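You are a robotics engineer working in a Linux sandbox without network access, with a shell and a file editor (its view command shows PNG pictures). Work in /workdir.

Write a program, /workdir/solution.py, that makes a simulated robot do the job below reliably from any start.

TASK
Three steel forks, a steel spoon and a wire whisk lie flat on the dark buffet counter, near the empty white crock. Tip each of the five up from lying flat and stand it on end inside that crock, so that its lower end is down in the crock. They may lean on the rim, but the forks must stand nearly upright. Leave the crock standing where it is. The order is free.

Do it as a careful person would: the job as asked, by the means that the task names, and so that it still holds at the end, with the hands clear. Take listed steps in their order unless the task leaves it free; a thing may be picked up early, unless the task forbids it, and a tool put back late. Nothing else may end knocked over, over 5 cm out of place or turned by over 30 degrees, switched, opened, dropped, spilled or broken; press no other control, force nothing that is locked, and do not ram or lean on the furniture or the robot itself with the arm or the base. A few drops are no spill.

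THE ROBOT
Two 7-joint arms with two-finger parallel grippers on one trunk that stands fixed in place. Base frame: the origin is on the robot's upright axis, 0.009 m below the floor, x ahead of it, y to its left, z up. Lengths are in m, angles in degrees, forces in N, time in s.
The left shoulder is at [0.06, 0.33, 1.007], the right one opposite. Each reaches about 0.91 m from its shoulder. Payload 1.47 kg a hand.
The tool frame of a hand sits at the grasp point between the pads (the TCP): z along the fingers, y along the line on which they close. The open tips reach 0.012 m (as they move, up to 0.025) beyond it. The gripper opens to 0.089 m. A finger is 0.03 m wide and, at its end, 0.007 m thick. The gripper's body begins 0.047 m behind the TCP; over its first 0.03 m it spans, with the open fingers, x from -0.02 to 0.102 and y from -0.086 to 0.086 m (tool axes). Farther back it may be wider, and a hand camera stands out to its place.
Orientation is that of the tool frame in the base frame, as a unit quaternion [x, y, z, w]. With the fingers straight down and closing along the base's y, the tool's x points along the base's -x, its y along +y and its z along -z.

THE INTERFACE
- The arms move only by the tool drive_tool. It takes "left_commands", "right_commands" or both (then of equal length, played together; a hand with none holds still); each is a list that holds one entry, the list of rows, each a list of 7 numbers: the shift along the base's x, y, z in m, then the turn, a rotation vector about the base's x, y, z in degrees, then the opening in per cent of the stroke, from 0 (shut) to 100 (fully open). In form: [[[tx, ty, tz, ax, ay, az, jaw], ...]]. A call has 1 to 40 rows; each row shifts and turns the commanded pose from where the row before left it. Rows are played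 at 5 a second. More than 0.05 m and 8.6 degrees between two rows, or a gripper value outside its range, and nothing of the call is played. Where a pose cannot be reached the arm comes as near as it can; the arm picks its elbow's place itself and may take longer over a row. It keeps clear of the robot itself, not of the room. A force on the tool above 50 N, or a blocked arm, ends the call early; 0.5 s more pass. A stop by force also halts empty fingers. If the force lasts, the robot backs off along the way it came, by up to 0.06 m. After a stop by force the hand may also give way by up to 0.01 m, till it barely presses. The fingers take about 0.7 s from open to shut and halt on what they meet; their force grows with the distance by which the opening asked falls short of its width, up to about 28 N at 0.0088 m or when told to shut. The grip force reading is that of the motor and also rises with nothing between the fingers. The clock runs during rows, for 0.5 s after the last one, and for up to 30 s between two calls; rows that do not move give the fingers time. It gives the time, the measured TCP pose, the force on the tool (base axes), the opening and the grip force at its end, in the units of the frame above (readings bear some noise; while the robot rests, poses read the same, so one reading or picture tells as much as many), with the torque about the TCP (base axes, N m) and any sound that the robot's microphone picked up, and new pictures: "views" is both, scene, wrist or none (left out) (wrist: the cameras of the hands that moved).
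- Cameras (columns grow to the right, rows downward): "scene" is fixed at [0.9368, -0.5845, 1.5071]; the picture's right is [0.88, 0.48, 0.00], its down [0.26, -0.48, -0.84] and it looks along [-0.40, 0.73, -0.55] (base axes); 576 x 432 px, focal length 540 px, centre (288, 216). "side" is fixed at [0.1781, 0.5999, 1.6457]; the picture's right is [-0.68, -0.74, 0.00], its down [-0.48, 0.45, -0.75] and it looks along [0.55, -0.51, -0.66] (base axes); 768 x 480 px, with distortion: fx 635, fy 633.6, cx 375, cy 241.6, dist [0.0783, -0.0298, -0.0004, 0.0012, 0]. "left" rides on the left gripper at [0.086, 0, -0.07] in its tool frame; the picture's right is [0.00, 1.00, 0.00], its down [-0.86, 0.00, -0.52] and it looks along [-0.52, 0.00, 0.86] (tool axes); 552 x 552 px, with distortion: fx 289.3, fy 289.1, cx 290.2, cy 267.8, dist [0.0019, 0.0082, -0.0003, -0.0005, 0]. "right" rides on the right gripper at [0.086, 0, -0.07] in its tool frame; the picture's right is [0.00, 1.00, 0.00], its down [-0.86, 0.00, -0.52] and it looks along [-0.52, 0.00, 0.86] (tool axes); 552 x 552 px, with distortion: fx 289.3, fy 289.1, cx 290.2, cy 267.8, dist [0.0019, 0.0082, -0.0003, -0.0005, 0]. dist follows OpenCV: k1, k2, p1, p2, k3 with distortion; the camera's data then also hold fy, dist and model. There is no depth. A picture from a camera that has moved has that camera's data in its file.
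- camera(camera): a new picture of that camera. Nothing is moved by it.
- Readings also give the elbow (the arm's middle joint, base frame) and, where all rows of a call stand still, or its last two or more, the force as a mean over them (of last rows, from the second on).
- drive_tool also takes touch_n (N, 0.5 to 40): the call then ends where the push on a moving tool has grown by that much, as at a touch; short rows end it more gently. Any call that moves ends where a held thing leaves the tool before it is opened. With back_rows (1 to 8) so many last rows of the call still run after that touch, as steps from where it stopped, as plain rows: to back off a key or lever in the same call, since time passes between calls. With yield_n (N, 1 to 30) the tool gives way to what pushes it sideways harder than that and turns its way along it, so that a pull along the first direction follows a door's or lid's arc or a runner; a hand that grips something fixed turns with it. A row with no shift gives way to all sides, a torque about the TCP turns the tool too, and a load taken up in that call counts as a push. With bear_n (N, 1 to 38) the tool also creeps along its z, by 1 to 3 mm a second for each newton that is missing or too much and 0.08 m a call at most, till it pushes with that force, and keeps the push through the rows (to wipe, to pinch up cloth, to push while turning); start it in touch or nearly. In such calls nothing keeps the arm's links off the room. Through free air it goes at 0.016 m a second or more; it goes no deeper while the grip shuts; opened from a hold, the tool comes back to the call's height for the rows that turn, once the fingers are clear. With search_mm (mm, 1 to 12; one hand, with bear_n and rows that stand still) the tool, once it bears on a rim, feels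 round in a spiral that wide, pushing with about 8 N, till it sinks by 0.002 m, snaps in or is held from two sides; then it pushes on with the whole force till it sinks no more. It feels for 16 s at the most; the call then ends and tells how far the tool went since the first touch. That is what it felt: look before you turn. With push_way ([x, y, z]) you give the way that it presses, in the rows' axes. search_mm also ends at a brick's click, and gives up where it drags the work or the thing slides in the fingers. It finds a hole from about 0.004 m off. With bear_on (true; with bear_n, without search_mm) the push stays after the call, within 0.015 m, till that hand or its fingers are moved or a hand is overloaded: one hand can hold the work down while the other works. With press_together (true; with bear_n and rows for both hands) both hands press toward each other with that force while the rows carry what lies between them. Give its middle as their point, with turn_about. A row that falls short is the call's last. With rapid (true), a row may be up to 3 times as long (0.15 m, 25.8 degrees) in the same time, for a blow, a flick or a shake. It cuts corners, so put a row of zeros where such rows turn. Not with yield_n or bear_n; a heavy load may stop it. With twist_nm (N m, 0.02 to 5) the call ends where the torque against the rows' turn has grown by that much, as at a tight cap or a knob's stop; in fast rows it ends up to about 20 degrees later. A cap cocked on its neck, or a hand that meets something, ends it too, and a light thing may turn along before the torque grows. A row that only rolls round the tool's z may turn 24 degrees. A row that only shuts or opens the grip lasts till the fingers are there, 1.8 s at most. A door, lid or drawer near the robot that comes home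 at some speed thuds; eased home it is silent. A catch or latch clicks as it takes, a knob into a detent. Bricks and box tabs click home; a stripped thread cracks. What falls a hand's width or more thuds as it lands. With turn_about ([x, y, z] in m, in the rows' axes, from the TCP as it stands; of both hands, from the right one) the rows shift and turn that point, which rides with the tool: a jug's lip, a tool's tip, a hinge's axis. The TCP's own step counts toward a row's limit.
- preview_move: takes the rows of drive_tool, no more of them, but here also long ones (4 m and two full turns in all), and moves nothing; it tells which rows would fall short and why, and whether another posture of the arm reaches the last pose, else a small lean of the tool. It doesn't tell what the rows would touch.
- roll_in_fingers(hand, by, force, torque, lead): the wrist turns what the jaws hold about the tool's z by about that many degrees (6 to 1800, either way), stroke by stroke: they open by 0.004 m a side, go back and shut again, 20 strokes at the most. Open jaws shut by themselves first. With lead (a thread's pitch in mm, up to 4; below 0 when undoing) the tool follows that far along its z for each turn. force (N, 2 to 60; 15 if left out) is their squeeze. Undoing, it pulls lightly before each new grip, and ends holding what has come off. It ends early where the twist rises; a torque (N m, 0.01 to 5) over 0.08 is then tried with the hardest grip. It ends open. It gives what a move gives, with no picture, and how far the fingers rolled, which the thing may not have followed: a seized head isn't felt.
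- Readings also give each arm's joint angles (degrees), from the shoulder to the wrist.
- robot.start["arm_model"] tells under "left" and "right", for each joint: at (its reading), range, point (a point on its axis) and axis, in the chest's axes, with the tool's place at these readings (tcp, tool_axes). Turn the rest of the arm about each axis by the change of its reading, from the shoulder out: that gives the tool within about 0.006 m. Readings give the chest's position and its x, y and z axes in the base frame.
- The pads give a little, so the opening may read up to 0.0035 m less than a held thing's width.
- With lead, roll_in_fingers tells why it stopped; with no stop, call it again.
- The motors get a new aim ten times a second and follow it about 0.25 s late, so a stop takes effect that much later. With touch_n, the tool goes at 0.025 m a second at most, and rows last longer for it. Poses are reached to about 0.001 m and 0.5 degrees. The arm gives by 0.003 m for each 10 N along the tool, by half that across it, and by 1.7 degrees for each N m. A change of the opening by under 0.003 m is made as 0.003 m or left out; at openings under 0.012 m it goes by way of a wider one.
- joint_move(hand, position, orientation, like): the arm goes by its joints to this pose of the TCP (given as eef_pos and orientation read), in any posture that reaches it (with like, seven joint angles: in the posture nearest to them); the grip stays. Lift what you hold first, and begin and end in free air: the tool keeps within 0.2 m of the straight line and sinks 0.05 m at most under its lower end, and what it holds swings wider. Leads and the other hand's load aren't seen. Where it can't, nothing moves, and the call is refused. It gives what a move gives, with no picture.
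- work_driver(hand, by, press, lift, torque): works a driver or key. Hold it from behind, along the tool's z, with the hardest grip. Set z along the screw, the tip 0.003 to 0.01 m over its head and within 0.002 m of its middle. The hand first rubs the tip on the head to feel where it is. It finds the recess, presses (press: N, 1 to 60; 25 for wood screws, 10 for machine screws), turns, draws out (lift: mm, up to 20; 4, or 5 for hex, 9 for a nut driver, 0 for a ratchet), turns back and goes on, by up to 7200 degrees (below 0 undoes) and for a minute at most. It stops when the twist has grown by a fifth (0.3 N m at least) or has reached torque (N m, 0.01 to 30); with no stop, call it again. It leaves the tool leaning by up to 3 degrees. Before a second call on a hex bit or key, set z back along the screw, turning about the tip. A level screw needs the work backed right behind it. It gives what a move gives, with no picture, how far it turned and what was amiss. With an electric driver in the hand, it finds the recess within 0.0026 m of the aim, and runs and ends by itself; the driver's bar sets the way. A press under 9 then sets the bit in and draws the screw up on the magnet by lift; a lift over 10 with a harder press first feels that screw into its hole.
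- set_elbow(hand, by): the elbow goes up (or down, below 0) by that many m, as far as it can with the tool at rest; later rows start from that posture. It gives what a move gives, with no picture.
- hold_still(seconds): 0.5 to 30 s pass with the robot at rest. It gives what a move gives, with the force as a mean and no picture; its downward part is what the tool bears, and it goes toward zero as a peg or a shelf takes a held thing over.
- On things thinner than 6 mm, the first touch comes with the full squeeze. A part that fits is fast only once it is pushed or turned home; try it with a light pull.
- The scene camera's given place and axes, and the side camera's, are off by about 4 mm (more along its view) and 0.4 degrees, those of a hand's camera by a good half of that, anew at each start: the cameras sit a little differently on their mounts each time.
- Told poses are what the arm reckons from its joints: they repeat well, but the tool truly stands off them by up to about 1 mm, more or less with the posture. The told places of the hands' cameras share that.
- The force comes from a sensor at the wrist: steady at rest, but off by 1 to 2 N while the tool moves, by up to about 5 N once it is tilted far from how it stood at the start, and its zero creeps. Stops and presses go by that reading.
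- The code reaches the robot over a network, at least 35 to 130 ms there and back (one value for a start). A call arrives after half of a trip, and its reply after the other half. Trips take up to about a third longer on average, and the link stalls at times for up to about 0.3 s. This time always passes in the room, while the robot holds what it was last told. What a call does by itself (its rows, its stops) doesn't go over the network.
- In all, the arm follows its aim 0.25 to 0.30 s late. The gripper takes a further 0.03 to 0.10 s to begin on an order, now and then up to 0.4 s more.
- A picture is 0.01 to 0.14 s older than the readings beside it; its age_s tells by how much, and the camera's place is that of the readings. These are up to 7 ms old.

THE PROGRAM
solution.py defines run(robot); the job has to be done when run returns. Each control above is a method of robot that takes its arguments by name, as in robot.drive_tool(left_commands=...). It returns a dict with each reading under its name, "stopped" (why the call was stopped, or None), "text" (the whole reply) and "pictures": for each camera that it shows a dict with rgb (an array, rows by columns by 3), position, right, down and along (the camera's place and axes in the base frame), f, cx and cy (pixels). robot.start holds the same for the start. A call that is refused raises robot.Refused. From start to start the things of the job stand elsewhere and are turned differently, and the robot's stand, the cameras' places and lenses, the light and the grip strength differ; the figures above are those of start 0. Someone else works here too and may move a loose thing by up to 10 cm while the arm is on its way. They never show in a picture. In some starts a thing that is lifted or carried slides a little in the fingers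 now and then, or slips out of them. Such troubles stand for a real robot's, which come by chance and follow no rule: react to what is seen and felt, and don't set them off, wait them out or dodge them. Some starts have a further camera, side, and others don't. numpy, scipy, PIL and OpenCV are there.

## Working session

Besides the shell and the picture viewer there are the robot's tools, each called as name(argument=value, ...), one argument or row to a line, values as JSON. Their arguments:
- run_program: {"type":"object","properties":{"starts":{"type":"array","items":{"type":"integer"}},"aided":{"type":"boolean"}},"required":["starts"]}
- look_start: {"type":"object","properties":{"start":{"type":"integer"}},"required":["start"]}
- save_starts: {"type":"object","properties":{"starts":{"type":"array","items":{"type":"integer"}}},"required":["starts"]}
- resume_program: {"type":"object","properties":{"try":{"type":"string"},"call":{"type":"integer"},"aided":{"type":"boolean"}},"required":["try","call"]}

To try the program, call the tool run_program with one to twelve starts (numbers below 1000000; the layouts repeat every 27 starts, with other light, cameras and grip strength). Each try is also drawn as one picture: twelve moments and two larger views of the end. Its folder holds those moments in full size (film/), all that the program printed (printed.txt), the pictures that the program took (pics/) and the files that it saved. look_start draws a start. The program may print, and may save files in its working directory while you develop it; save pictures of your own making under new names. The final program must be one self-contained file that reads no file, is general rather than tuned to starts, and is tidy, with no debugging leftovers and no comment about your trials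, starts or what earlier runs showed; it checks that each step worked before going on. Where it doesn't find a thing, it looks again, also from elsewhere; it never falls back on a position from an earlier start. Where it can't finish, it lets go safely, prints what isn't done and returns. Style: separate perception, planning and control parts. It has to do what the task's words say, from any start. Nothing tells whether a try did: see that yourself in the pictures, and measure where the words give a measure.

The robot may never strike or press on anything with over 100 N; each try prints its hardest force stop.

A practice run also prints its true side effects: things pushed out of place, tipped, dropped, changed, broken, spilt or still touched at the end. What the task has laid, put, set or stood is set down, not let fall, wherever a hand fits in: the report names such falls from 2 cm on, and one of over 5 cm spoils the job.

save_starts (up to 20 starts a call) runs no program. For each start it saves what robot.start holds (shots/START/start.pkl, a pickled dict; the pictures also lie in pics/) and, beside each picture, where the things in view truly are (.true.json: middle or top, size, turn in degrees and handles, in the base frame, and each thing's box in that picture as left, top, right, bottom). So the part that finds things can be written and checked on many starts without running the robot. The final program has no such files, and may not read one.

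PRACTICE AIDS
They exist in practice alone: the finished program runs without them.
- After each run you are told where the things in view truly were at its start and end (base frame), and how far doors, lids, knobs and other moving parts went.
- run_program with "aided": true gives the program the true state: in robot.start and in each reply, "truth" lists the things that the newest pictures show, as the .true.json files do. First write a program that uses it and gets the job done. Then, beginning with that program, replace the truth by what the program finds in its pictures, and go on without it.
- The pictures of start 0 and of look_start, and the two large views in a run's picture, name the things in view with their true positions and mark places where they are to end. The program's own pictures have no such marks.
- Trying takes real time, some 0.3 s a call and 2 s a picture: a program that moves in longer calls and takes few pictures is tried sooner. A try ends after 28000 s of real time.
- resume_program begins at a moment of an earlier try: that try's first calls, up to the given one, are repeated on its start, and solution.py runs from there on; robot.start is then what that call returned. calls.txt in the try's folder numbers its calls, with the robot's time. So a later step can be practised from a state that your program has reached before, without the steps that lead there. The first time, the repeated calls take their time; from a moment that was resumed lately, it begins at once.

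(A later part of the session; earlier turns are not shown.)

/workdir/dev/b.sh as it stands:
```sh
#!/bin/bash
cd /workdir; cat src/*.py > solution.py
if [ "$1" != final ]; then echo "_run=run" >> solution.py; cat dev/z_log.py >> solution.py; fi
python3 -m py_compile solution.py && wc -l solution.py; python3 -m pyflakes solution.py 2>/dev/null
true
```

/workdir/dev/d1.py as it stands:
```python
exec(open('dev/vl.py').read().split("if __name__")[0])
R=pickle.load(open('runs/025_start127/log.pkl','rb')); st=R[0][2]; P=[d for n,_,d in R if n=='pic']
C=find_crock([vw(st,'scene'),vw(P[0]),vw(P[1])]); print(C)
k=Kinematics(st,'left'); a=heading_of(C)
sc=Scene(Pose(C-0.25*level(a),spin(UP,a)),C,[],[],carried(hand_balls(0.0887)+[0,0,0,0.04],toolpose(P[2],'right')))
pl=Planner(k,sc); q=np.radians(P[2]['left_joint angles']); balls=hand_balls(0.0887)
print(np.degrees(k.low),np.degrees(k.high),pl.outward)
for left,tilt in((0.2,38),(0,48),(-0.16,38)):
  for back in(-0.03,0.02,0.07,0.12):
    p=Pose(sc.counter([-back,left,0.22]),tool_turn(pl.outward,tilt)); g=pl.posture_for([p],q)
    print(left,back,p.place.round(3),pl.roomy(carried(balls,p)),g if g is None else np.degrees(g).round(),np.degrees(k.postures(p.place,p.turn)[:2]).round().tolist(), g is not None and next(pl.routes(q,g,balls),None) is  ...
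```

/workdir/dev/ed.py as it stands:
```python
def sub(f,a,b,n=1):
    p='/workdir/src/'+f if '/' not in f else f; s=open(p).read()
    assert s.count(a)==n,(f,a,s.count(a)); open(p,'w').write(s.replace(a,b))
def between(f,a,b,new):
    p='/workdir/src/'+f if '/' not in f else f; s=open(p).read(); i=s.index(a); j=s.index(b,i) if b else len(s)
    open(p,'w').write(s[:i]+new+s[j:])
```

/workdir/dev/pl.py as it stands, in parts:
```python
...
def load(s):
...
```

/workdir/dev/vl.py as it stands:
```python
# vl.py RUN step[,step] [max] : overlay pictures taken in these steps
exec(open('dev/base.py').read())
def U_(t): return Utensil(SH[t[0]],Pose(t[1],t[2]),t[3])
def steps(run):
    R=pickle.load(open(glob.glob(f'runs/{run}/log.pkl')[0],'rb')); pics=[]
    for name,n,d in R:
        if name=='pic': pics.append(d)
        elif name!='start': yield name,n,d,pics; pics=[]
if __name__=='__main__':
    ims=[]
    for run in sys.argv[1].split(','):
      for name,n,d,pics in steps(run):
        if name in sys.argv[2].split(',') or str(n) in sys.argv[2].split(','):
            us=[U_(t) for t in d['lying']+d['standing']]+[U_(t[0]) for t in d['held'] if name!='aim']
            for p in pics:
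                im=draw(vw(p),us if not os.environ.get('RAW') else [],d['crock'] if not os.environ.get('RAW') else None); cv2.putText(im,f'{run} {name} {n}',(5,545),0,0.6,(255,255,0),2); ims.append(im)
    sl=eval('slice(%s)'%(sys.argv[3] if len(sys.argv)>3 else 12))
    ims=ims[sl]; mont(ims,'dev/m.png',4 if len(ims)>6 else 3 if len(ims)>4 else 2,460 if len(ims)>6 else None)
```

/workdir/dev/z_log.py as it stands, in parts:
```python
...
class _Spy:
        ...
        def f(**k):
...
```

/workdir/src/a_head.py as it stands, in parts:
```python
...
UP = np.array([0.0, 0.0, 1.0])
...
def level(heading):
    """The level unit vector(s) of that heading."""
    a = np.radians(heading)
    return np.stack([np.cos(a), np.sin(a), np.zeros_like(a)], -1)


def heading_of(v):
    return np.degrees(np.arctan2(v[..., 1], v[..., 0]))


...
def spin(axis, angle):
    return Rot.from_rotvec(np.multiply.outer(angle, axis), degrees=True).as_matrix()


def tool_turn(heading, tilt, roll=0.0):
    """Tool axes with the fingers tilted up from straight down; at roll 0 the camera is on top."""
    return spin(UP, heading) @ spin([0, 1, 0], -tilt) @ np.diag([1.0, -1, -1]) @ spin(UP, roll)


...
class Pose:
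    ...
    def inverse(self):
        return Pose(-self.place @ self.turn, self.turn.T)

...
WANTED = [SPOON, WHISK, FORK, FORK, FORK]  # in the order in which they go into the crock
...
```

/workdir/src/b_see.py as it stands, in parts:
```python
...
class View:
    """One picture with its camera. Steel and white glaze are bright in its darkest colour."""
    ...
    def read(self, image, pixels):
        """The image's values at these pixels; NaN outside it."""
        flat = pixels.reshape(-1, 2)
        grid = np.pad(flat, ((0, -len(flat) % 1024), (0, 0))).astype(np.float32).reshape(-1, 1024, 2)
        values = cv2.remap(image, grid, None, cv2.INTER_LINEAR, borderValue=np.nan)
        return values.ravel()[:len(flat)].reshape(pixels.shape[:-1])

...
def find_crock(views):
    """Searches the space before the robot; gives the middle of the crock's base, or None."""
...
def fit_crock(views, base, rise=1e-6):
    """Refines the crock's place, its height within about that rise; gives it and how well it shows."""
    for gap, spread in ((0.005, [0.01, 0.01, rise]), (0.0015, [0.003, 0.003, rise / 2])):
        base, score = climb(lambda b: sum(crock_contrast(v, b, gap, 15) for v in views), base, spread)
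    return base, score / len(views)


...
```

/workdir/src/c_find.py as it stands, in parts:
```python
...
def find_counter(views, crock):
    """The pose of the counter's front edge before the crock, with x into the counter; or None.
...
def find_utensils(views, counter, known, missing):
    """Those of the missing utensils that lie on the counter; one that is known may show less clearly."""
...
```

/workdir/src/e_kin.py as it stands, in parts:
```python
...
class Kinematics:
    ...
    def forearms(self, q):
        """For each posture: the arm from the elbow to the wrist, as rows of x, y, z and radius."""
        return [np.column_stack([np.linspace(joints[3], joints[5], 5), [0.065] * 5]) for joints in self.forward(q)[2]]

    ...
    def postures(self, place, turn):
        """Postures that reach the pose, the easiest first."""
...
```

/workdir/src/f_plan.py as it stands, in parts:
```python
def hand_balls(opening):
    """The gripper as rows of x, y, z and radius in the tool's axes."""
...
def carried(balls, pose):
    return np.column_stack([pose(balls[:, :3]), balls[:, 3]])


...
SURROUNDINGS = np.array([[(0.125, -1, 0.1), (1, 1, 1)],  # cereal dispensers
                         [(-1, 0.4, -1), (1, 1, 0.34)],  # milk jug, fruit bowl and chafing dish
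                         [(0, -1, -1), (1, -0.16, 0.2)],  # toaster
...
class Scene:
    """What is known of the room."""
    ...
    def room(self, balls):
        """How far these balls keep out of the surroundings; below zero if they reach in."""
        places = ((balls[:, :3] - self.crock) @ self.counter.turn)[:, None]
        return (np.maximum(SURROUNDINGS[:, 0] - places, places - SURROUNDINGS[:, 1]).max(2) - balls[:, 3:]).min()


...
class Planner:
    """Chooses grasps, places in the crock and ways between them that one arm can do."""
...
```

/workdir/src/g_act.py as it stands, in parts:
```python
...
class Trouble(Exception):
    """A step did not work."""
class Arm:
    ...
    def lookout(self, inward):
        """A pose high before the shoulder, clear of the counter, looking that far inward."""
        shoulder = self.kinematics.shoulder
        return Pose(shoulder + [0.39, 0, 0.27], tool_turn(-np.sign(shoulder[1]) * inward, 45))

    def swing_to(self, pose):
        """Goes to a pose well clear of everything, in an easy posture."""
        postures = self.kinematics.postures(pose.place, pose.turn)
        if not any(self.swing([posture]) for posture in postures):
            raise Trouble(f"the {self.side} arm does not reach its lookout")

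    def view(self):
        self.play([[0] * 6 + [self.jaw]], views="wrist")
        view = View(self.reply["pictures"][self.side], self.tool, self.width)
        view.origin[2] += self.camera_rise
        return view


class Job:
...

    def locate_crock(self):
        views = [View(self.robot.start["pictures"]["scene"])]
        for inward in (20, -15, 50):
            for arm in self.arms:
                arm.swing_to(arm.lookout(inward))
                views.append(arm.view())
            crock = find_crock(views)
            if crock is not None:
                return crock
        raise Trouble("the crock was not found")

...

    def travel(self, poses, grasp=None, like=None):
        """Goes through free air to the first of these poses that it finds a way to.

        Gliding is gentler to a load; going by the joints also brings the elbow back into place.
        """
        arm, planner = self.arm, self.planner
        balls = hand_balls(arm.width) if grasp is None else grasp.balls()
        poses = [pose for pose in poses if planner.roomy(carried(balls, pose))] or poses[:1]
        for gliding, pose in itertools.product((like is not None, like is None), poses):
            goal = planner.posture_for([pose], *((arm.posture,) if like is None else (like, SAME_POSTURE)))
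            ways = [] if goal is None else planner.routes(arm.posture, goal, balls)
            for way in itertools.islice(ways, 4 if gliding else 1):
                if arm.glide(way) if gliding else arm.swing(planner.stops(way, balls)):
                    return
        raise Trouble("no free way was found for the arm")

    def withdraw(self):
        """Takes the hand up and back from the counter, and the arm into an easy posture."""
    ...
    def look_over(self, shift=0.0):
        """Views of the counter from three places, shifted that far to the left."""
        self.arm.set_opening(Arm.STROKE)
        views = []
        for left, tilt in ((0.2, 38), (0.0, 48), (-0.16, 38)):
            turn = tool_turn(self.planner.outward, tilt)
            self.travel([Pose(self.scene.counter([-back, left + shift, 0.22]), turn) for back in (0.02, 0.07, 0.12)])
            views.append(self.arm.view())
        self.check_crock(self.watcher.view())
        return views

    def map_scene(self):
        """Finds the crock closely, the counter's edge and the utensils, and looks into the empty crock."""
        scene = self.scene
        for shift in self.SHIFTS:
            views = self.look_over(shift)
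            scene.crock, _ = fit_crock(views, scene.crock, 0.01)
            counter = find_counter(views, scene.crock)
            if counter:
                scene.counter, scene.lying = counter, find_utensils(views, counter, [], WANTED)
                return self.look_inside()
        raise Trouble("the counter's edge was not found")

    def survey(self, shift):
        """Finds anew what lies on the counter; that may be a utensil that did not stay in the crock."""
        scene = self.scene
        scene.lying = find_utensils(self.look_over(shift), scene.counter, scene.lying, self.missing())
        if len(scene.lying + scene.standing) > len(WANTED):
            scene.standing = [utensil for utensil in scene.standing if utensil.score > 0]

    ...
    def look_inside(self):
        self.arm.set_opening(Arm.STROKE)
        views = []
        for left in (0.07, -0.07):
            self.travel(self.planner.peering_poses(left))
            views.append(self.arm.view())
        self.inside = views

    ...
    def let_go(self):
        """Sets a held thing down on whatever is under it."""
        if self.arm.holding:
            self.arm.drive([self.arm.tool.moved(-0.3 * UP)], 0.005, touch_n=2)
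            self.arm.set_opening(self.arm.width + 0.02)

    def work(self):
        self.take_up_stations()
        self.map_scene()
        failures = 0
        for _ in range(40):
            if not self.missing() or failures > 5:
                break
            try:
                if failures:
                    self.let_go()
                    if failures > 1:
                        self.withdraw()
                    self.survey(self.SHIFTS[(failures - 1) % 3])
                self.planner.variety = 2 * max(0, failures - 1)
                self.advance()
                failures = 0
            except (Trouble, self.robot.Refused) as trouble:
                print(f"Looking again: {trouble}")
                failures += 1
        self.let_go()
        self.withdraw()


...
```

View /workdir/runs/025_start126/film.png

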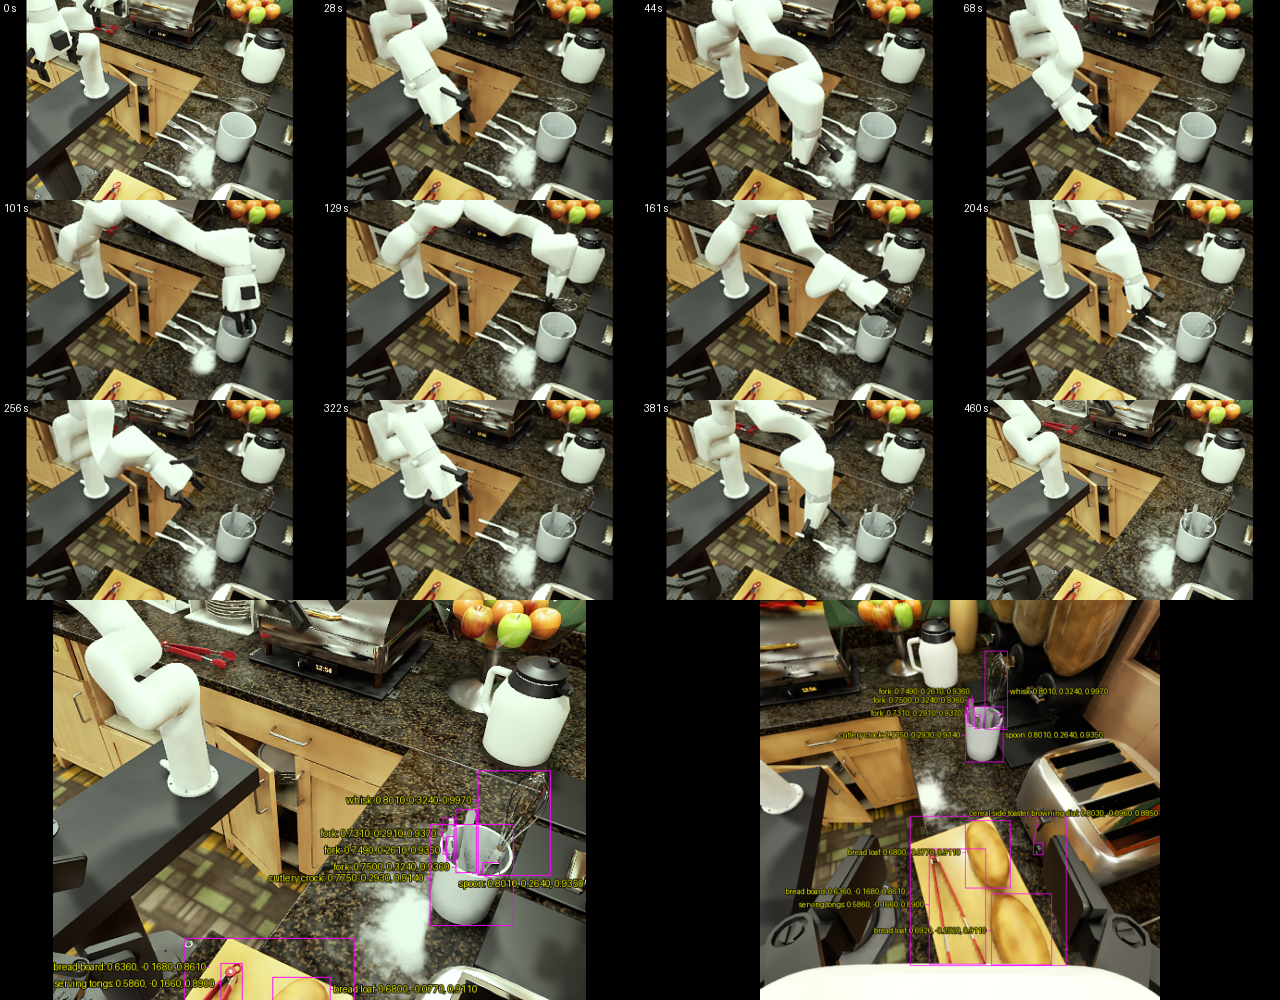

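```bash
cd /workdir && export OMP_NUM_THREADS=1 OPENBLAS_NUM_THREADS=1 && cat >> dev/d1.py <<'EOF'
p=Pose(sc.counter([-0.02,0.2,0.22]),tool_turn(pl.outward,38)); f=k.forearms(k.postures(p.place,p.turn))[0]
print('room',sc.room(f),((f[:,:3]-C)@sc.counter.turn).round(2).tolist())
for run in sorted(glob.glob('runs/02[45]_*')):
    R=pickle.load(open(run+'/log.pkl','rb')); st=R[0][2]; P=[d for n,_,d in R if n=='pic']; M=[d for n,_,d in R if n=='map_scene'][0]
    V=[vw(st,'scene'),vw(P[0]),vw(P[1])]; C=find_crock(V); f=lambda e: e and f"{e.inverse()(M['crock'])[0]:.3f} {heading_of(e.turn[:,0]):.1f}"
    print(run,np.round(1e3*(C-M['crock'])),f(Pose(*M['counter'])),'|',f(find_counter(V,C)),'|',f(find_counter(V[1:],C)))
EOF
python3 dev/d1.py | tail -15
```

```text
room -0.02146873272886418 [[-0.81, 0.36, 0.38], [-0.72, 0.34, 0.38], [-0.64, 0.32, 0.38], [-0.55, 0.29, 0.37], [-0.47, 0.27, 0.37]]
runs/024_start1 [-3. -0. 11.] 0.250 -2.5 | 0.248 -2.5 | 0.248 -2.5
runs/024_start12 [-6.  0. -2.] 0.285 -1.7 | 0.256 -2.4 | 0.253 -2.4
runs/024_start14 [-3.  5. -3.] 0.250 -50.9 | 0.251 -51.5 | 0.248 -50.7
runs/024_start3 [-3.  0. 11.] 0.262 -5.9 | 0.233 -1.4 | 0.231 -1.4
runs/024_start4 [ 1.  4. -5.] 0.250 -38.9 | 0.247 -38.6 | 0.249 -38.6
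runs/024_start9 [ 5.  3. -0.] 0.250 5.9 | None | 0.247 6.0
runs/025_start111 [-7. -0. 11.] 0.230 -1.8 | 0.230 -1.8 | 0.230 -1.8
runs/025_start119 [-3. -3. -1.] 0.248 4.3 | 0.248 3.5 | 0.248 3.5
runs/025_start120 [-9.  4. 15.] 0.250 -2.6 | 0.254 -2.3 | 0.254 -3.1
runs/025_start121 [2. 4. 4.] 0.250 -3.3 | 0.243 -3.1 | 0.248 -3.1
runs/025_start123 [-9. -4.  6.] 0.250 5.5 | None | 0.247 5.5
runs/025_start125 [-5. -2. 10.] 0.248 5.7 | None | 0.248 5.0
runs/025_start126 [-3. -3. -1.] 0.248 3.6 | 0.248 3.5 | 0.245 3.5
runs/025_start127 [0. 0. 0.] 0.250 15.4 | None | 0.243 5.7
```

```bash
cd /workdir && python3 - <<'EOF'
exec(open('/workdir/dev/ed.py').read())
sub('f_plan.py','[(-1, 0.4, -1), (1, 1, 0.34)]','[(-0.65, 0.4, -1), (1, 1, 0.34)]')
between('g_act.py','    def locate_crock','    def travel','''    def look_around(self):
        """Finds the crock from afar; gives its place and the views of both hands."""
        views = [View(self.robot.start["pictures"]["scene"])]
        for inward in (20, -15, 50):
            for arm in self.arms:
                arm.swing_to(arm.lookout(inward))
                views.append(arm.view())
            crock = find_crock(views)
            if crock is not None:
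                return crock, views[-2:]
        raise Trouble("the crock was not found")

    def take_up_stations(self):
        crock, views = self.look_around()
        self.arm, self.watcher = sorted(self.arms, key=lambda arm: np.linalg.norm(arm.kinematics.shoulder - crock))
        ahead = heading_of(crock)
        side = np.sign(self.watcher.kinematics.shoulder[1])
        self.watcher.swing_to(Pose(crock + spin(UP, ahead) @ [-0.33, side * 0.4, 0.42], tool_turn(ahead - side * 55, 65)))
        rough_edge = find_counter(views, crock) or Pose(crock - 0.25 * level(ahead), spin(UP, ahead))
        self.scene = Scene(rough_edge, crock, [], [], carried(hand_balls(Arm.STROKE) + [0, 0, 0, 0.04], self.watcher.tool))
        self.planner = Planner(self.arm.kinematics, self.scene)
        self.sighting, _ = fit_crock([self.watcher.view()], crock, 0.01)

''')
sub('g_act.py','for back in (0.02, 0.07, 0.12)])','for back in (0.03, -0.02, 0.08, 0.13)])')
sub('g_act.py','((0.2, 38), (0.0, 48), (-0.16, 38))','((0.17, 38), (-0.02, 48), (-0.18, 38))')
between('g_act.py','    def map_scene','    def survey','''    def map_scene(self, shift):
        """Finds the crock closely, the counter's edge and the utensils, and looks into the empty crock."""
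        scene, views = self.scene, self.look_over(shift)
        scene.crock, _ = fit_crock(views, scene.crock, 0.01)
        counter = find_counter(views, scene.crock)
        if counter is None:
            raise Trouble("the counter's edge was not found")
        scene.counter, scene.lying = counter, find_utensils(views, counter, [], WANTED)
        self.look_inside()

''')
sub('g_act.py','''        self.map_scene()
        failures = 0
''','''        failures = 0
''')
sub('g_act.py','''                if failures:
                    self.let_go()
                    if failures > 1:
                        self.withdraw()
                    self.survey(self.SHIFTS[(failures - 1) % 3])
''','''                self.let_go()
                if failures > 1:
                    self.withdraw()
                if not self.inside:
                    self.map_scene(self.SHIFTS[failures % 3])
                elif failures:
                    self.survey(self.SHIFTS[(failures - 1) % 3])
''')
EOF
dev/b.sh; grep -n "did not come up" -B12 -A3 runs/025_start126/printed.txt | cut -c1-220
```

```text
1419 solution.py
199-      0      > fo [0.571, 0.276, 0.852] y3 t2
200-      148 drive l {} t 288.3 [0.5795, 0.2771, 0.9384] F [0.0, 0.1, -0.1] w 0.0308 q [-17, 31, 30, 81, -10, 91, -164]  
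201-      150 drive l {} t 295.4 [0.4936, 0.2728, 0.9282] F [-0.2, -0.2, 0.7] w 0.0308 q [-40, -19, 65, 146, 116, -7, -85]  
202-      151 drive l {} t 296.9 [0.4936, 0.2727, 0.9281] F [-0.1, -0.1, 0.7] w 0.0361 q [-40, -19, 65, 146, 116, -7, -85]  
203-      152 drive l {'touch_n': 5} t 298.8 [0.4932, 0.2732, 0.8974] F [0.2, 0.2, 0.4] w 0.0361 q [-57, -28, 81, 148, 123, 4, -86]  
204-      153 drive l {'views': 'wrist'} t 299.6 [0.4933, 0.2729, 0.8975] F [0.0, 0.0, 0.5] w 0.0361 q [-57, -28, 81, 148, 123, 4, -86]  
205-      154 drive l {'touch_n': 3} t 301.6 [0.4906, 0.2739, 0.8677] F [-0.4, 0.1, 0.6] w 0.0361 q [-65, -36, 89, 149, 133, 11, -90]  
206-      155 drive l {} t 303.3 [0.4907, 0.2739, 0.8674] F [-0.4, 0.2, 0.4] w 0.0167 q [-65, -36, 90, 149, 133, 11, -90]  
207-      156 drive l {} t 304.6 [0.4904, 0.2742, 0.8712] F [-0.3, -0.1, 0.4] w 0.0167 q [-64, -35, 88, 149, 132, 10, -90]  
208-      0      > fo [0.571, 0.276, 0.856] y3 t2
209-      157 drive l {} t 306.0 [0.4911, 0.2736, 0.8984] F [-0.1, 0.3, 0.7] w 0.0 q [-56, -29, 80, 148, 124, 4, -87]  stopped in row 4 (left hand): the held thing left the tool; the commanded pose is now the 
210-      0      > fo [0.569, 0.275, 0.852] y3 t2
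211:Looking again: the fork did not come up with the fingers
212-      158 drive l {} t 307.9 [0.4912, 0.2735, 0.8983] F [-0.1, 0.0, 0.7] w 0.0889 q [-56, -29, 80, 148, 124, 4, -87]  
213-      159 joint l {} t 309.9 [0.4993, 0.3753, 0.993] F [0.3, -0.1, 0.0] w 0.0889 q [-27, -29, 23, 154, 82, 18, -80]  
214-      160 joint l {} t 311.9 [0.4959, 0.4731, 1.0703] F [0.3, -0.1, 0.6] w 0.0889 q [-16, -28, -6, 140, 22, 34, -40]  
```

run_program(
  starts=[127,128,129,130,131,132,133,134],
  aided=true,
)

```text
start 127: the program ran to its end; ended at 462 s after 246 calls; force stops 0; side effects: none; picture: runs/026_start127/film.png
truly, at the start (base frame, m): fork middle [0.585, 0.119, 0.857], turned 6.0 degrees; fork middle [0.578, 0.188, 0.857], turned 6.0 degrees; fork middle [0.566, 0.297, 0.857], turned 2.0 degrees; spoon middle [0.682, -0.001, 0.857], turned -16.0 degrees; cutlery crock middle [0.757, 0.206, 0.918], turned 6.0 degrees; whisk middle [0.611, 0.362, 0.876], turned 6.0 degrees
truly, at the end (base frame, m): fork middle [0.744, 0.247, 0.94], turned -62.0 degrees; fork middle [0.73, 0.178, 0.939], turned 39.0 degrees; fork middle [0.717, 0.214, 0.94], turned -21.0 degrees; spoon middle [0.781, 0.178, 0.938], turned 118.0 degrees; cutlery crock middle [0.757, 0.206, 0.918], turned 6.0 degrees; whisk middle [0.785, 0.233, 1.001], turned 57.0 degrees; serving tongs middle [0.584, -0.258, 0.893], turned -80.0 degrees; bread loaf middle [0.675, -0.166, 0.914], turned -81.0 degrees; bread loaf middle [0.692, -0.341, 0.914], turned -81.0 degrees; bread board middle [0.634, -0.258, 0.864], turned -80.0 degrees
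truly, parts that move: milk jug lid turns from 0 (shut) to 85 (open) degrees: -0 at the start, -0 to -0 on the way, -0 at the end; oat rings dispenser knob turns from 0 (shut) to 360 (open) degrees: -0 at the start, -0 to -0 on the way, -0 at the end; granola dispenser knob turns from 0 (shut) to 360 (open) degrees: -0 at the start, -0 to -0 on the way, -0 at the end; cereal-side toaster cancel button slides from 0 (shut) to 2 (open) mm: -0 at the start, -0 to -0 on the way, -0 at the end; cereal-side toaster browning dial turns from 0 (shut) to 250 (open) degrees: 100 at the start, 100 to 100 on the way, 100 at the end; corn flakes dispenser knob turns from 0 (shut) to 360 (open) degrees: -0 at the start, -0 to -0 on the way, -0 at the end; cereal cabinet drawer slides from 0 (shut) to 400 (open) mm: 0 at the start, 0 to 0 on the way, 0 at the end; cereal-side toaster lever slides from 0 (shut) to 76 (open) mm: -0 at the start, -0 to -0 on the way, -0 at the end

start 128: the program ran to its end; ended at 397 s after 216 calls; force stops 0; side effects: none; picture: runs/026_start128/film.png
truly, at the start (base frame, m): fork middle [0.602, 0.2, 0.854], turned 6.0 degrees; fork middle [0.595, 0.27, 0.854], turned 6.0 degrees; fork middle [0.587, 0.339, 0.854], turned 6.0 degrees; spoon middle [0.693, 0.111, 0.855], turned -35.0 degrees; cutlery crock middle [0.773, 0.29, 0.916], turned 6.0 degrees; whisk middle [0.649, 0.479, 0.875], turned -161.0 degrees
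truly, at the end (base frame, m): fork middle [0.731, 0.293, 0.938], turned -12.0 degrees; fork middle [0.748, 0.256, 0.938], turned 47.0 degrees; fork middle [0.752, 0.328, 0.938], turned -53.0 degrees; spoon middle [0.8, 0.263, 0.935], turned 129.0 degrees; cutlery crock middle [0.773, 0.29, 0.916], turned 6.0 degrees; whisk middle [0.801, 0.317, 0.997], turned 37.0 degrees; serving tongs middle [0.605, -0.176, 0.891], turned -80.0 degrees; butter portion middle [0.955, -0.343, 1.195], turned -84.0 degrees; bread loaf middle [0.715, -0.258, 0.912], turned -81.0 degrees; bread loaf middle [0.695, -0.083, 0.912], turned -81.0 degrees; bread board middle [0.655, -0.176, 0.862], turned -80.0 degrees; peanut butter portion middle [0.964, -0.403, 1.196], turned -82.0 degrees
truly, parts that move: milk jug lid turns from 0 (shut) to 85 (open) degrees: -0 at the start, -0 to -0 on the way, -0 at the end; oat rings dispenser knob turns from 0 (shut) to 360 (open) degrees: -0 at the start, -0 to -0 on the way, -0 at the end; granola dispenser knob turns from 0 (shut) to 360 (open) degrees: -0 at the start, -0 to -0 on the way, -0 at the end; cereal cabinet drawer slides from 0 (shut) to 400 (open) mm: 0 at the start, 0 to 0 on the way, 0 at the end; cereal-side toaster cancel button slides from 0 (shut) to 2 (open) mm: -0 at the start, -0 to -0 on the way, -0 at the end; cereal-side toaster browning dial turns from 0 (shut) to 250 (open) degrees: 100 at the start, 100 to 100 on the way, 100 at the end; cereal-side toaster lever slides from 0 (shut) to 76 (open) mm: -0 at the start, -0 to -0 on the way, -0 at the end; corn flakes dispenser knob turns from 0 (shut) to 360 (open) degrees: -0 at the start, -0 to -0 on the way, -0 at the end

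start 129: the program ran to its end; ended at 538 s after 267 calls; force stops 0; side effects: none; picture: runs/026_start129/film.png
truly, at the start (base frame, m): fork middle [0.631, 0.053, 0.861], turned -4.0 degrees; fork middle [0.628, 0.133, 0.861], turned 170.0 degrees; fork middle [0.64, 0.236, 0.861], turned 143.0 degrees; spoon middle [0.622, -0.036, 0.861], turned -4.0 degrees; cutlery crock middle [0.815, 0.11, 0.922], turned -4.0 degrees; whisk middle [0.698, 0.393, 0.881], turned 160.0 degrees
truly, at the end (base frame, m): fork middle [0.805, 0.153, 0.944], turned -75.0 degrees; fork middle [0.775, 0.124, 0.944], turned -22.0 degrees; fork middle [0.781, 0.086, 0.944], turned 35.0 degrees; spoon middle [0.834, 0.077, 0.942], turned 119.0 degrees; cutlery crock middle [0.815, 0.11, 0.922], turned -4.0 degrees; whisk middle [0.824, 0.151, 1.0], turned 78.0 degrees; serving tongs middle [0.565, -0.317, 0.898], turned -90.0 degrees; bread loaf middle [0.658, -0.418, 0.919], turned -91.0 degrees; bread loaf middle [0.67, -0.242, 0.919], turned -91.0 degrees; butter portion middle [0.878, -0.545, 1.201], turned -95.0 degrees; bread board middle [0.614, -0.327, 0.869], turned -90.0 degrees; peanut butter portion middle [0.876, -0.606, 1.202], turned -93.0 degrees
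truly, parts that move: milk jug lid turns from 0 (shut) to 85 (open) degrees: -0 at the start, -0 to -0 on the way, -0 at the end; oat rings dispenser knob turns from 0 (shut) to 360 (open) degrees: -0 at the start, -0 to -0 on the way, -0 at the end; granola dispenser knob turns from 0 (shut) to 360 (open) degrees: -0 at the start, -0 to -0 on the way, -0 at the end; cereal-side toaster cancel button slides from 0 (shut) to 2 (open) mm: -0 at the start, -0 to -0 on the way, -0 at the end; cereal-side toaster browning dial turns from 0 (shut) to 250 (open) degrees: 100 at the start, 100 to 100 on the way, 100 at the end; corn flakes dispenser knob turns from 0 (shut) to 360 (open) degrees: -0 at the start, -0 to -0 on the way, -0 at the end; cereal cabinet drawer slides from 0 (shut) to 400 (open) mm: 0 at the start, 0 to 0 on the way, 0 at the end; cereal-side toaster lever slides from 0 (shut) to 76 (open) mm: -0 at the start, -0 to -0 on the way, -0 at the end

start 130: the program ran to its end; ended at 444 s after 222 calls; force stops 0; side effects: none; picture: runs/026_start130/film.png
truly, at the start (base frame, m): fork middle [0.647, 0.053, 0.851], turned 172.0 degrees; fork middle [0.645, 0.115, 0.851], turned -5.0 degrees; fork middle [0.695, 0.212, 0.851], turned -175.0 degrees; spoon middle [0.737, -0.032, 0.851], turned 11.0 degrees; cutlery crock middle [0.825, 0.099, 0.912], turned -5.0 degrees; whisk middle [0.701, 0.34, 0.87], turned -8.0 degrees; serving tongs middle [0.566, -0.324, 0.887], turned -91.0 degrees; bread loaf middle [0.673, -0.251, 0.908], turned -92.0 degrees
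truly, at the end (base frame, m): fork middle [0.786, 0.113, 0.934], turned -19.0 degrees; fork middle [0.793, 0.072, 0.934], turned 34.0 degrees; fork middle [0.816, 0.141, 0.934], turned -68.0 degrees; spoon middle [0.845, 0.066, 0.932], turned 114.0 degrees; cutlery crock middle [0.825, 0.099, 0.912], turned -5.0 degrees; whisk middle [0.855, 0.127, 0.994], turned 35.0 degrees; serving tongs middle [0.566, -0.324, 0.887], turned -91.0 degrees; bread loaf middle [0.657, -0.426, 0.908], turned -92.0 degrees; bread loaf middle [0.673, -0.251, 0.908], turned -92.0 degrees; bread board middle [0.615, -0.334, 0.858], turned -91.0 degrees
truly, parts that move: milk jug lid turns from 0 (shut) to 85 (open) degrees: -0 at the start, -0 to -0 on the way, -0 at the end; oat rings dispenser knob turns from 0 (shut) to 360 (open) degrees: -0 at the start, -0 to -0 on the way, -0 at the end; granola dispenser knob turns from 0 (shut) to 360 (open) degrees: -0 at the start, -0 to -0 on the way, -0 at the end; cereal cabinet drawer slides from 0 (shut) to 400 (open) mm: 0 at the start, 0 to 0 on the way, 0 at the end; cereal-side toaster cancel button slides from 0 (shut) to 2 (open) mm: -0 at the start, -0 to -0 on the way, -0 at the end; cereal-side toaster browning dial turns from 0 (shut) to 250 (open) degrees: 100 at the start, 100 to 100 on the way, 100 at the end; cereal-side toaster lever slides from 0 (shut) to 76 (open) mm: -0 at the start, -0 to -0 on the way, -0 at the end; corn flakes dispenser knob turns from 0 (shut) to 360 (open) degrees: -0 at the start, -0 to -0 on the way, -0 at the end

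start 131: the program ran to its end; ended at 444 s after 228 calls; force stops 0; side effects: none; picture: runs/026_start131/film.png
truly, at the start (base frame, m): fork middle [0.609, 0.062, 0.848], turned -8.0 degrees; fork middle [0.618, 0.155, 0.849], turned -1.0 degrees; fork middle [0.622, 0.201, 0.849], turned 176.0 degrees; spoon middle [0.648, -0.052, 0.849], turned -173.0 degrees; cutlery crock middle [0.799, 0.152, 0.91], turned -1.0 degrees; whisk middle [0.671, 0.311, 0.868], turned -1.0 degrees
truly, at the end (base frame, m): fork middle [0.757, 0.161, 0.931], turned -14.0 degrees; fork middle [0.769, 0.122, 0.932], turned 37.0 degrees; fork middle [0.781, 0.19, 0.931], turned -62.0 degrees; spoon middle [0.819, 0.119, 0.93], turned 122.0 degrees; cutlery crock middle [0.799, 0.152, 0.91], turned -1.0 degrees; whisk middle [0.835, 0.172, 0.992], turned 67.0 degrees; serving tongs middle [0.572, -0.289, 0.885], turned -87.0 degrees; bread loaf middle [0.67, -0.384, 0.906], turned -88.0 degrees; bread loaf middle [0.673, -0.208, 0.906], turned -88.0 degrees; bread board middle [0.622, -0.295, 0.856], turned -87.0 degrees
truly, parts that move: milk jug lid turns from 0 (shut) to 85 (open) degrees: -0 at the start, -0 to -0 on the way, -0 at the end; oat rings dispenser knob turns from 0 (shut) to 360 (open) degrees: -0 at the start, -0 to -0 on the way, -0 at the end; granola dispenser knob turns from 0 (shut) to 360 (open) degrees: -0 at the start, -0 to -0 on the way, -0 at the end; cereal-side toaster cancel button slides from 0 (shut) to 2 (open) mm: -0 at the start, -0 to -0 on the way, -0 at the end; cereal-side toaster browning dial turns from 0 (shut) to 250 (open) degrees: 100 at the start, 100 to 100 on the way, 100 at the end; corn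 flakes dispenser knob turns from 0 (shut) to 360 (open) degrees: -0 at the start, -0 to -0 on the way, -0 at the end; cereal cabinet drawer slides from 0 (shut) to 400 (open) mm: 0 at the start, 0 to 0 on the way, 0 at the end; cereal-side toaster lever slides from 0 (shut) to 76 (open) mm: -0 at the start, -0 to -0 on the way, -0 at the end

start 132: the program ran to its end; ended at 451 s after 226 calls; force stops 0; side effects: none; picture: runs/026_start132/film.png
truly, at the start (base frame, m): fork middle [0.714, 0.12, 0.86], turned -2.0 degrees; fork middle [0.628, 0.212, 0.86], turned -4.0 degrees; fork middle [0.659, 0.292, 0.86], turned 152.0 degrees; spoon middle [0.686, 0.05, 0.86], turned 7.0 degrees; cutlery crock middle [0.807, 0.2, 0.921], turned -4.0 degrees; whisk middle [0.701, 0.428, 0.88], turned 0.0 degrees
truly, at the end (base frame, m): fork middle [0.766, 0.209, 0.943], turned -26.0 degrees; fork middle [0.776, 0.172, 0.943], turned 42.0 degrees; fork middle [0.789, 0.239, 0.943], turned -63.0 degrees; spoon middle [0.831, 0.17, 0.941], turned 127.0 degrees; cutlery crock middle [0.807, 0.2, 0.921], turned -4.0 degrees; whisk middle [0.837, 0.228, 1.003], turned 28.0 degrees; butter portion middle [0.87, -0.456, 1.2], turned -95.0 degrees; bread loaf middle [0.65, -0.328, 0.917], turned -91.0 degrees; peanut butter portion middle [0.869, -0.516, 1.201], turned -93.0 degrees; serving tongs middle [0.557, -0.228, 0.896], turned -90.0 degrees; bread loaf middle [0.662, -0.153, 0.917], turned -91.0 degrees; butter portion middle [0.932, -0.461, 1.2], turned -96.0 degrees; bread board middle [0.606, -0.237, 0.867], turned -90.0 degrees; cream cheese portion middle [0.862, -0.576, 1.203], turned -95.0 degrees; butter portion middle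 [0.895, -0.457, 1.05], turned -97.0 degrees; peanut butter portion middle [0.928, -0.521, 1.201], turned -92.0 degrees
truly, parts that move: milk jug lid turns from 0 (shut) to 85 (open) degrees: -0 at the start, -0 to -0 on the way, -0 at the end; cereal cabinet drawer slides from 0 (shut) to 400 (open) mm: 53.8 at the start, 53.8 to 53.8 on the way, 53.8 at the end; granola dispenser knob turns from 0 (shut) to 360 (open) degrees: -0 at the start, -0 to -0 on the way, -0 at the end; cereal-side toaster cancel button slides from 0 (shut) to 2 (open) mm: -0 at the start, -0 to -0 on the way, -0 at the end; cereal-side toaster browning dial turns from 0 (shut) to 250 (open) degrees: 100 at the start, 100 to 100 on the way, 100 at the end; oat rings dispenser knob turns from 0 (shut) to 360 (open) degrees: -0 at the start, -0 to -0 on the way, -0 at the end; corn flakes dispenser knob turns from 0 (shut) to 360 (open) degrees: -0 at the start, -0 to -0 on the way, -0 at the end; cereal-side toaster lever slides from 0 (shut) to 76 (open) mm: -0 at the start, -0 to -0 on the way, -0 at the end

start 133: the program ran to its end; ended at 400 s after 214 calls; force stops 0; side effects: none; picture: runs/026_start133/film.png
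truly, at the start (base frame, m): fork middle [0.675, 0.148, 0.856], turned -170.0 degrees; fork middle [0.611, 0.23, 0.856], turned 6.0 degrees; fork middle [0.604, 0.299, 0.856], turned 6.0 degrees; spoon middle [0.64, 0.062, 0.856], turned 27.0 degrees; cutlery crock middle [0.79, 0.249, 0.917], turned 6.0 degrees; whisk middle [0.674, 0.385, 0.876], turned -163.0 degrees; serving tongs middle [0.621, -0.216, 0.892], turned -80.0 degrees; bread loaf middle [0.711, -0.124, 0.913], turned -81.0 degrees
truly, at the end (base frame, m): fork middle [0.75, 0.246, 0.938], turned -24.0 degrees; fork middle [0.769, 0.276, 0.938], turned -39.0 degrees; fork middle [0.766, 0.28, 0.938], turned -46.0 degrees; spoon middle [0.814, 0.217, 0.937], turned 145.0 degrees; cutlery crock middle [0.79, 0.248, 0.917], turned 8.0 degrees; whisk middle [0.813, 0.274, 0.99], turned 44.0 degrees; serving tongs middle [0.621, -0.216, 0.892], turned -80.0 degrees; bread loaf middle [0.73, -0.299, 0.913], turned -81.0 degrees; bread loaf middle [0.711, -0.124, 0.913], turned -81.0 degrees; bread board middle [0.671, -0.217, 0.863], turned -80.0 degrees
truly, parts that move: milk jug lid turns from 0 (shut) to 85 (open) degrees: -0 at the start, -0 to -0 on the way, -0 at the end; oat rings dispenser knob turns from 0 (shut) to 360 (open) degrees: -0 at the start, -0 to -0 on the way, -0 at the end; granola dispenser knob turns from 0 (shut) to 360 (open) degrees: -0 at the start, -0 to -0 on the way, -0 at the end; cereal cabinet drawer slides from 0 (shut) to 400 (open) mm: 0 at the start, 0 to 0 on the way, 0 at the end; cereal-side toaster cancel button slides from 0 (shut) to 2 (open) mm: -0 at the start, -0 to -0 on the way, -0 at the end; cereal-side toaster browning dial turns from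 0 (shut) to 250 (open) degrees: 100 at the start, 100 to 100 on the way, 100 at the end; cereal-side toaster lever slides from 0 (shut) to 76 (open) mm: -0 at the start, -0 to -0 on the way, -0 at the end; corn flakes dispenser knob turns from 0 (shut) to 360 (open) degrees: -0 at the start, -0 to -0 on the way, -0 at the end

start 134: the program ran to its end; ended at 530 s after 269 calls; force stops 0; side effects: none; picture: runs/026_start134/film.png
truly, at the start (base frame, m): fork middle [0.631, 0.122, 0.855], turned 0.0 degrees; fork middle [0.631, 0.192, 0.855], turned 0.0 degrees; fork middle [0.631, 0.262, 0.855], turned 0.0 degrees; spoon middle [0.729, 0.049, 0.856], turned -161.0 degrees; cutlery crock middle [0.811, 0.192, 0.916], turned 0.0 degrees; whisk middle [0.655, 0.413, 0.875], turned 45.0 degrees
truly, at the end (base frame, m): fork middle [0.77, 0.201, 0.938], turned -20.0 degrees; fork middle [0.785, 0.159, 0.939], turned 42.0 degrees; fork middle [0.795, 0.231, 0.938], turned -63.0 degrees; spoon middle [0.834, 0.161, 0.937], turned 130.0 degrees; cutlery crock middle [0.811, 0.192, 0.916], turned 0.0 degrees; whisk middle [0.874, 0.307, 0.879], turned -15.0 degrees; serving tongs middle [0.592, -0.252, 0.892], turned -86.0 degrees; bread loaf middle [0.692, -0.346, 0.913], turned -87.0 degrees; bread loaf middle [0.691, -0.17, 0.913], turned -87.0 degrees; bread board middle [0.641, -0.258, 0.863], turned -86.0 degrees
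truly, parts that move: milk jug lid turns from 0 (shut) to 85 (open) degrees: -0 at the start, -0 to -0 on the way, -0 at the end; oat rings dispenser knob turns from 0 (shut) to 360 (open) degrees: -0 at the start, -0 to -0 on the way, -0 at the end; granola dispenser knob turns from 0 (shut) to 360 (open) degrees: -0 at the start, -0 to -0 on the way, -0 at the end; cereal-side toaster cancel button slides from 0 (shut) to 2 (open) mm: -0 at the start, -0 to -0 on the way, -0 at the end; cereal-side toaster browning dial turns from 0 (shut) to 250 (open) degrees: 100 at the start, 100 to 100 on the way, 100 at the end; corn flakes dispenser knob turns from 0 (shut) to 360 (open) degrees: -0 at the start, -0 to -0 on the way, -0 at the end; cereal cabinet drawer slides from 0 (shut) to 400 (open) mm: 0 at the start, 0 to 0 on the way, 0 at the end; cereal-side toaster lever slides from 0 (shut) to 76 (open) mm: -0 at the start, -0 to -0 on the way, -0 at the end
```

```bash
cd /workdir && cat > dev/g.sh <<'EOF'
#!/bin/bash
# g.sh RUN -> compact summary
for d in /workdir/runs/$1*; do echo "== $(basename $d)"; grep -v '^      [0-9]' $d/printed.txt | grep -v '^$' | grep -v '^# pick' | grep -v '^# inspect True crock \[0. 0. 0\]' | python3 -c "
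import sys,re
out=''
for l in sys.stdin:
    l=l.rstrip()
    if l.startswith('# confirm'):
        m=re.match(r'# confirm (\[.*?\]) dz (\S+) (\S+), (\[.*?\]) (.*)',l); d=eval(m[1]); last=m[5].split(' | ')[-1]
        out+=' <%d,%d%s dz%s %s %s>'%(d[0],d[1],(',give%d'%d[5] if d[5] else '')+(',g55' if d[3]<70 else ''),m[2],m[3],re.sub(' +',' ',last))
    elif l.startswith(('# survey','# map_scene')):
        out+='\n'+l[2:5]+' '+re.search(r'edge \S+ \S+',l)[0]+' '+' '.join(a+b for a,b in re.findall(r'([wfs]) \[.*?\] \S+ s(\S+)',l))
    else: out+='\n'+l[:${2:-130}]
print(out.strip())
"; done
EOF
dev/g.sh 026
```

```text
== 026_start127
map edge 0.25 6 w0.93 s0.84 f0.84 f0.81 f0.75 <-45,-40 dz1 0.91 s[-1 0 -1] t81>
Looking again: the whisk is no longer where it was
sur edge 0.25 6 w0.68 f0.84 f0.80 f0.75 <45,0 dz-11 0.56 w[-3 2 -2] t77> <125,-50 dz1 0.84 f[-1 0 -1] t98>
Looking again: the fork did not come up with the fingers
sur edge 0.25 6 f0.85 f0.75 <181,-10 dz0 0.79 f[ 2 0 -1] t99> <-125,50 dz-1 0.77 f[1 1 0] t102>
All five stand in the crock
== 026_start128
map edge 0.25 6 w0.81 s0.88 f0.86 f0.82 f0.70 <-45,-40 dz1 0.91 s[-1 0 0] t81> <48,40 dz1 0.66 w[-1 -4 -8] t72> <125,-50 dz2 0.83 f[ 1 -1 -1] t98> <181,-10 dz2 0.74 f[ 2 -1 -1] t98> <-125,50 dz3 0.78 f[ 1 2 -1] t98>
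All five stand in the crock
== 026_start129
map edge 0.252 -4 f0.82 s0.79 f0.71 f0.69 <-45,-40 dz2 0.9 s[-1 1 -2] t81> <125,-50 dz2 0.88 f[-2 -3 -2] t98> <180,0 dz0 0.86 f[ 0 -2 -2] t98>
Looking again: the fork is no longer where it was
sur edge 0.252 -4 f0.78 <-125,50 dz3 0.85 f[ 2 -2 -2] t100>
Looking again: nothing that is left can be taken
sur edge 0.252 -4 
Looking again: nothing that is left can be taken
sur edge 0.252 -4 w0.78
Looking again: stopped in row 16 (left hand): the held thing left the tool; the commanded pose is now the measured one
sur edge 0.252 -4 w0.73
# inspect False crock [0. 0. 0] score 0.65 shift [ 1.  3. -3] turn [ 0. -3.  1] err [  3  10 -13] t88
# inspect False crock [0. 0. 0] score 0.73 shift [ 1.  2. -6] turn [ 0. -7.  2] err [  6   5 -14] t87 <45,-30 dz-6 0.61 w[ 1 -10 -3] t84>
All five stand in the crock
== 026_start130
map edge 0.25 -5 w0.84 s0.88 f0.85 f0.80 f0.70 <-45,-40 dz-2 0.91 s[ 0 0 -2] t82> <45,0 dz4 0.63 w[ -6 -10 -1] t83>
Looking again: the fork is no longer where it was
sur edge 0.25 -5 f0.81 f0.80 f0.71 <125,-50 dz-1 0.84 f[ 0 -2 -2] t98> <180,0 dz-1 0.83 f[ 1 -2 -2] t100> <-125,50 dz-1 0.87 f[ 2 1 -2] t99>
All five stand in the crock
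== 026_start131
map edge 0.25 -1 w0.79 f0.87 f0.84 s0.78 f0.73 <-45,-40 dz1 0.92 s[ 0 0 -1] t82>
Looking again: the whisk is no longer where it was
sur edge 0.25 -1 w0.73 f0.87 f0.85 f0.73 <45,-20 dz-5 0.65 w[-9 0 -3] t79> <125,-50 dz2 0.8 f[4 0 0] t99> <180,0,g55 dz1 0.91 f[1 0 0] t99> <-125,50 dz2 0.82 f[-1 1 -1] t98>
All five stand in the crock
== 026_start132
map edge 0.252 -4 w0.76 f0.86 f0.83 s0.81 f0.67 <-45,-40 dz1 0.91 s[-2 1 -1] t81> <45,0 dz-1 0.61 w[-2 -6 -1] t80>
Looking again: the fork did not come up with the fingers
sur edge 0.252 -4 f0.84 f0.83 f0.68 <125,-50 dz1 0.84 f[ 2 1 -1] t98> <181,-10 dz1 0.67 f[0 0 0] t101> <-125,50 dz6 0.76 f[ 3 0 -1] t99>
All five stand in the crock
== 026_start133
map edge 0.25 6 w0.81 f0.88 f0.79 s0.78 f0.75 <-45,-40 dz1 0.91 s[ 2 -2 0] t82> <48,40 dz-1 0.69 w[ 1 -7 1] t62> <125,-50 dz0 0.69 f[ 4 -2 1] t101> <181,-10 dz-0 0.69 f[1 1 1] t101> <123,-40,give4 dz8 0.68 f[6 4 1] t102>
All five stand in the crock
== 026_start134
map edge 0.25 -0 w0.82 f0.92 f0.88 s0.85 f0.77
Looking again: the spoon is no longer where it was
sur edge 0.25 -0 w0.91 f0.91 f0.88 s0.82 f0.77 <-45,-40 dz-3 0.91 s[ 1 0 -2] t82>
Looking again: stopped in row 6 (left hand): the held thing left the tool; the commanded pose is now the measured one
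sur edge 0.25 -0 f0.92 f0.88 f0.77 <125,-50 dz-1 0.77 f[ 2 -1 -1] t100> <180,0,g55 dz1 0.85 f[ 2 -2 -1] t99> <-125,50 dz-0 0.74 f[ 0 3 -2] t98>
Looking again: nothing that is left can be taken
sur edge 0.25 -0 
Looking again: nothing that is left can be taken
sur edge 0.25 -0 
Looking again: nothing that is left can be taken
sur edge 0.25 -0 
Looking again: nothing that is left can be taken
sur edge 0.25 -0 
Looking again: nothing that is left can be taken
sur edge 0.25 -0 
Looking again: nothing that is left can be taken
Not done: a whisk is not known to stand in the crock
```

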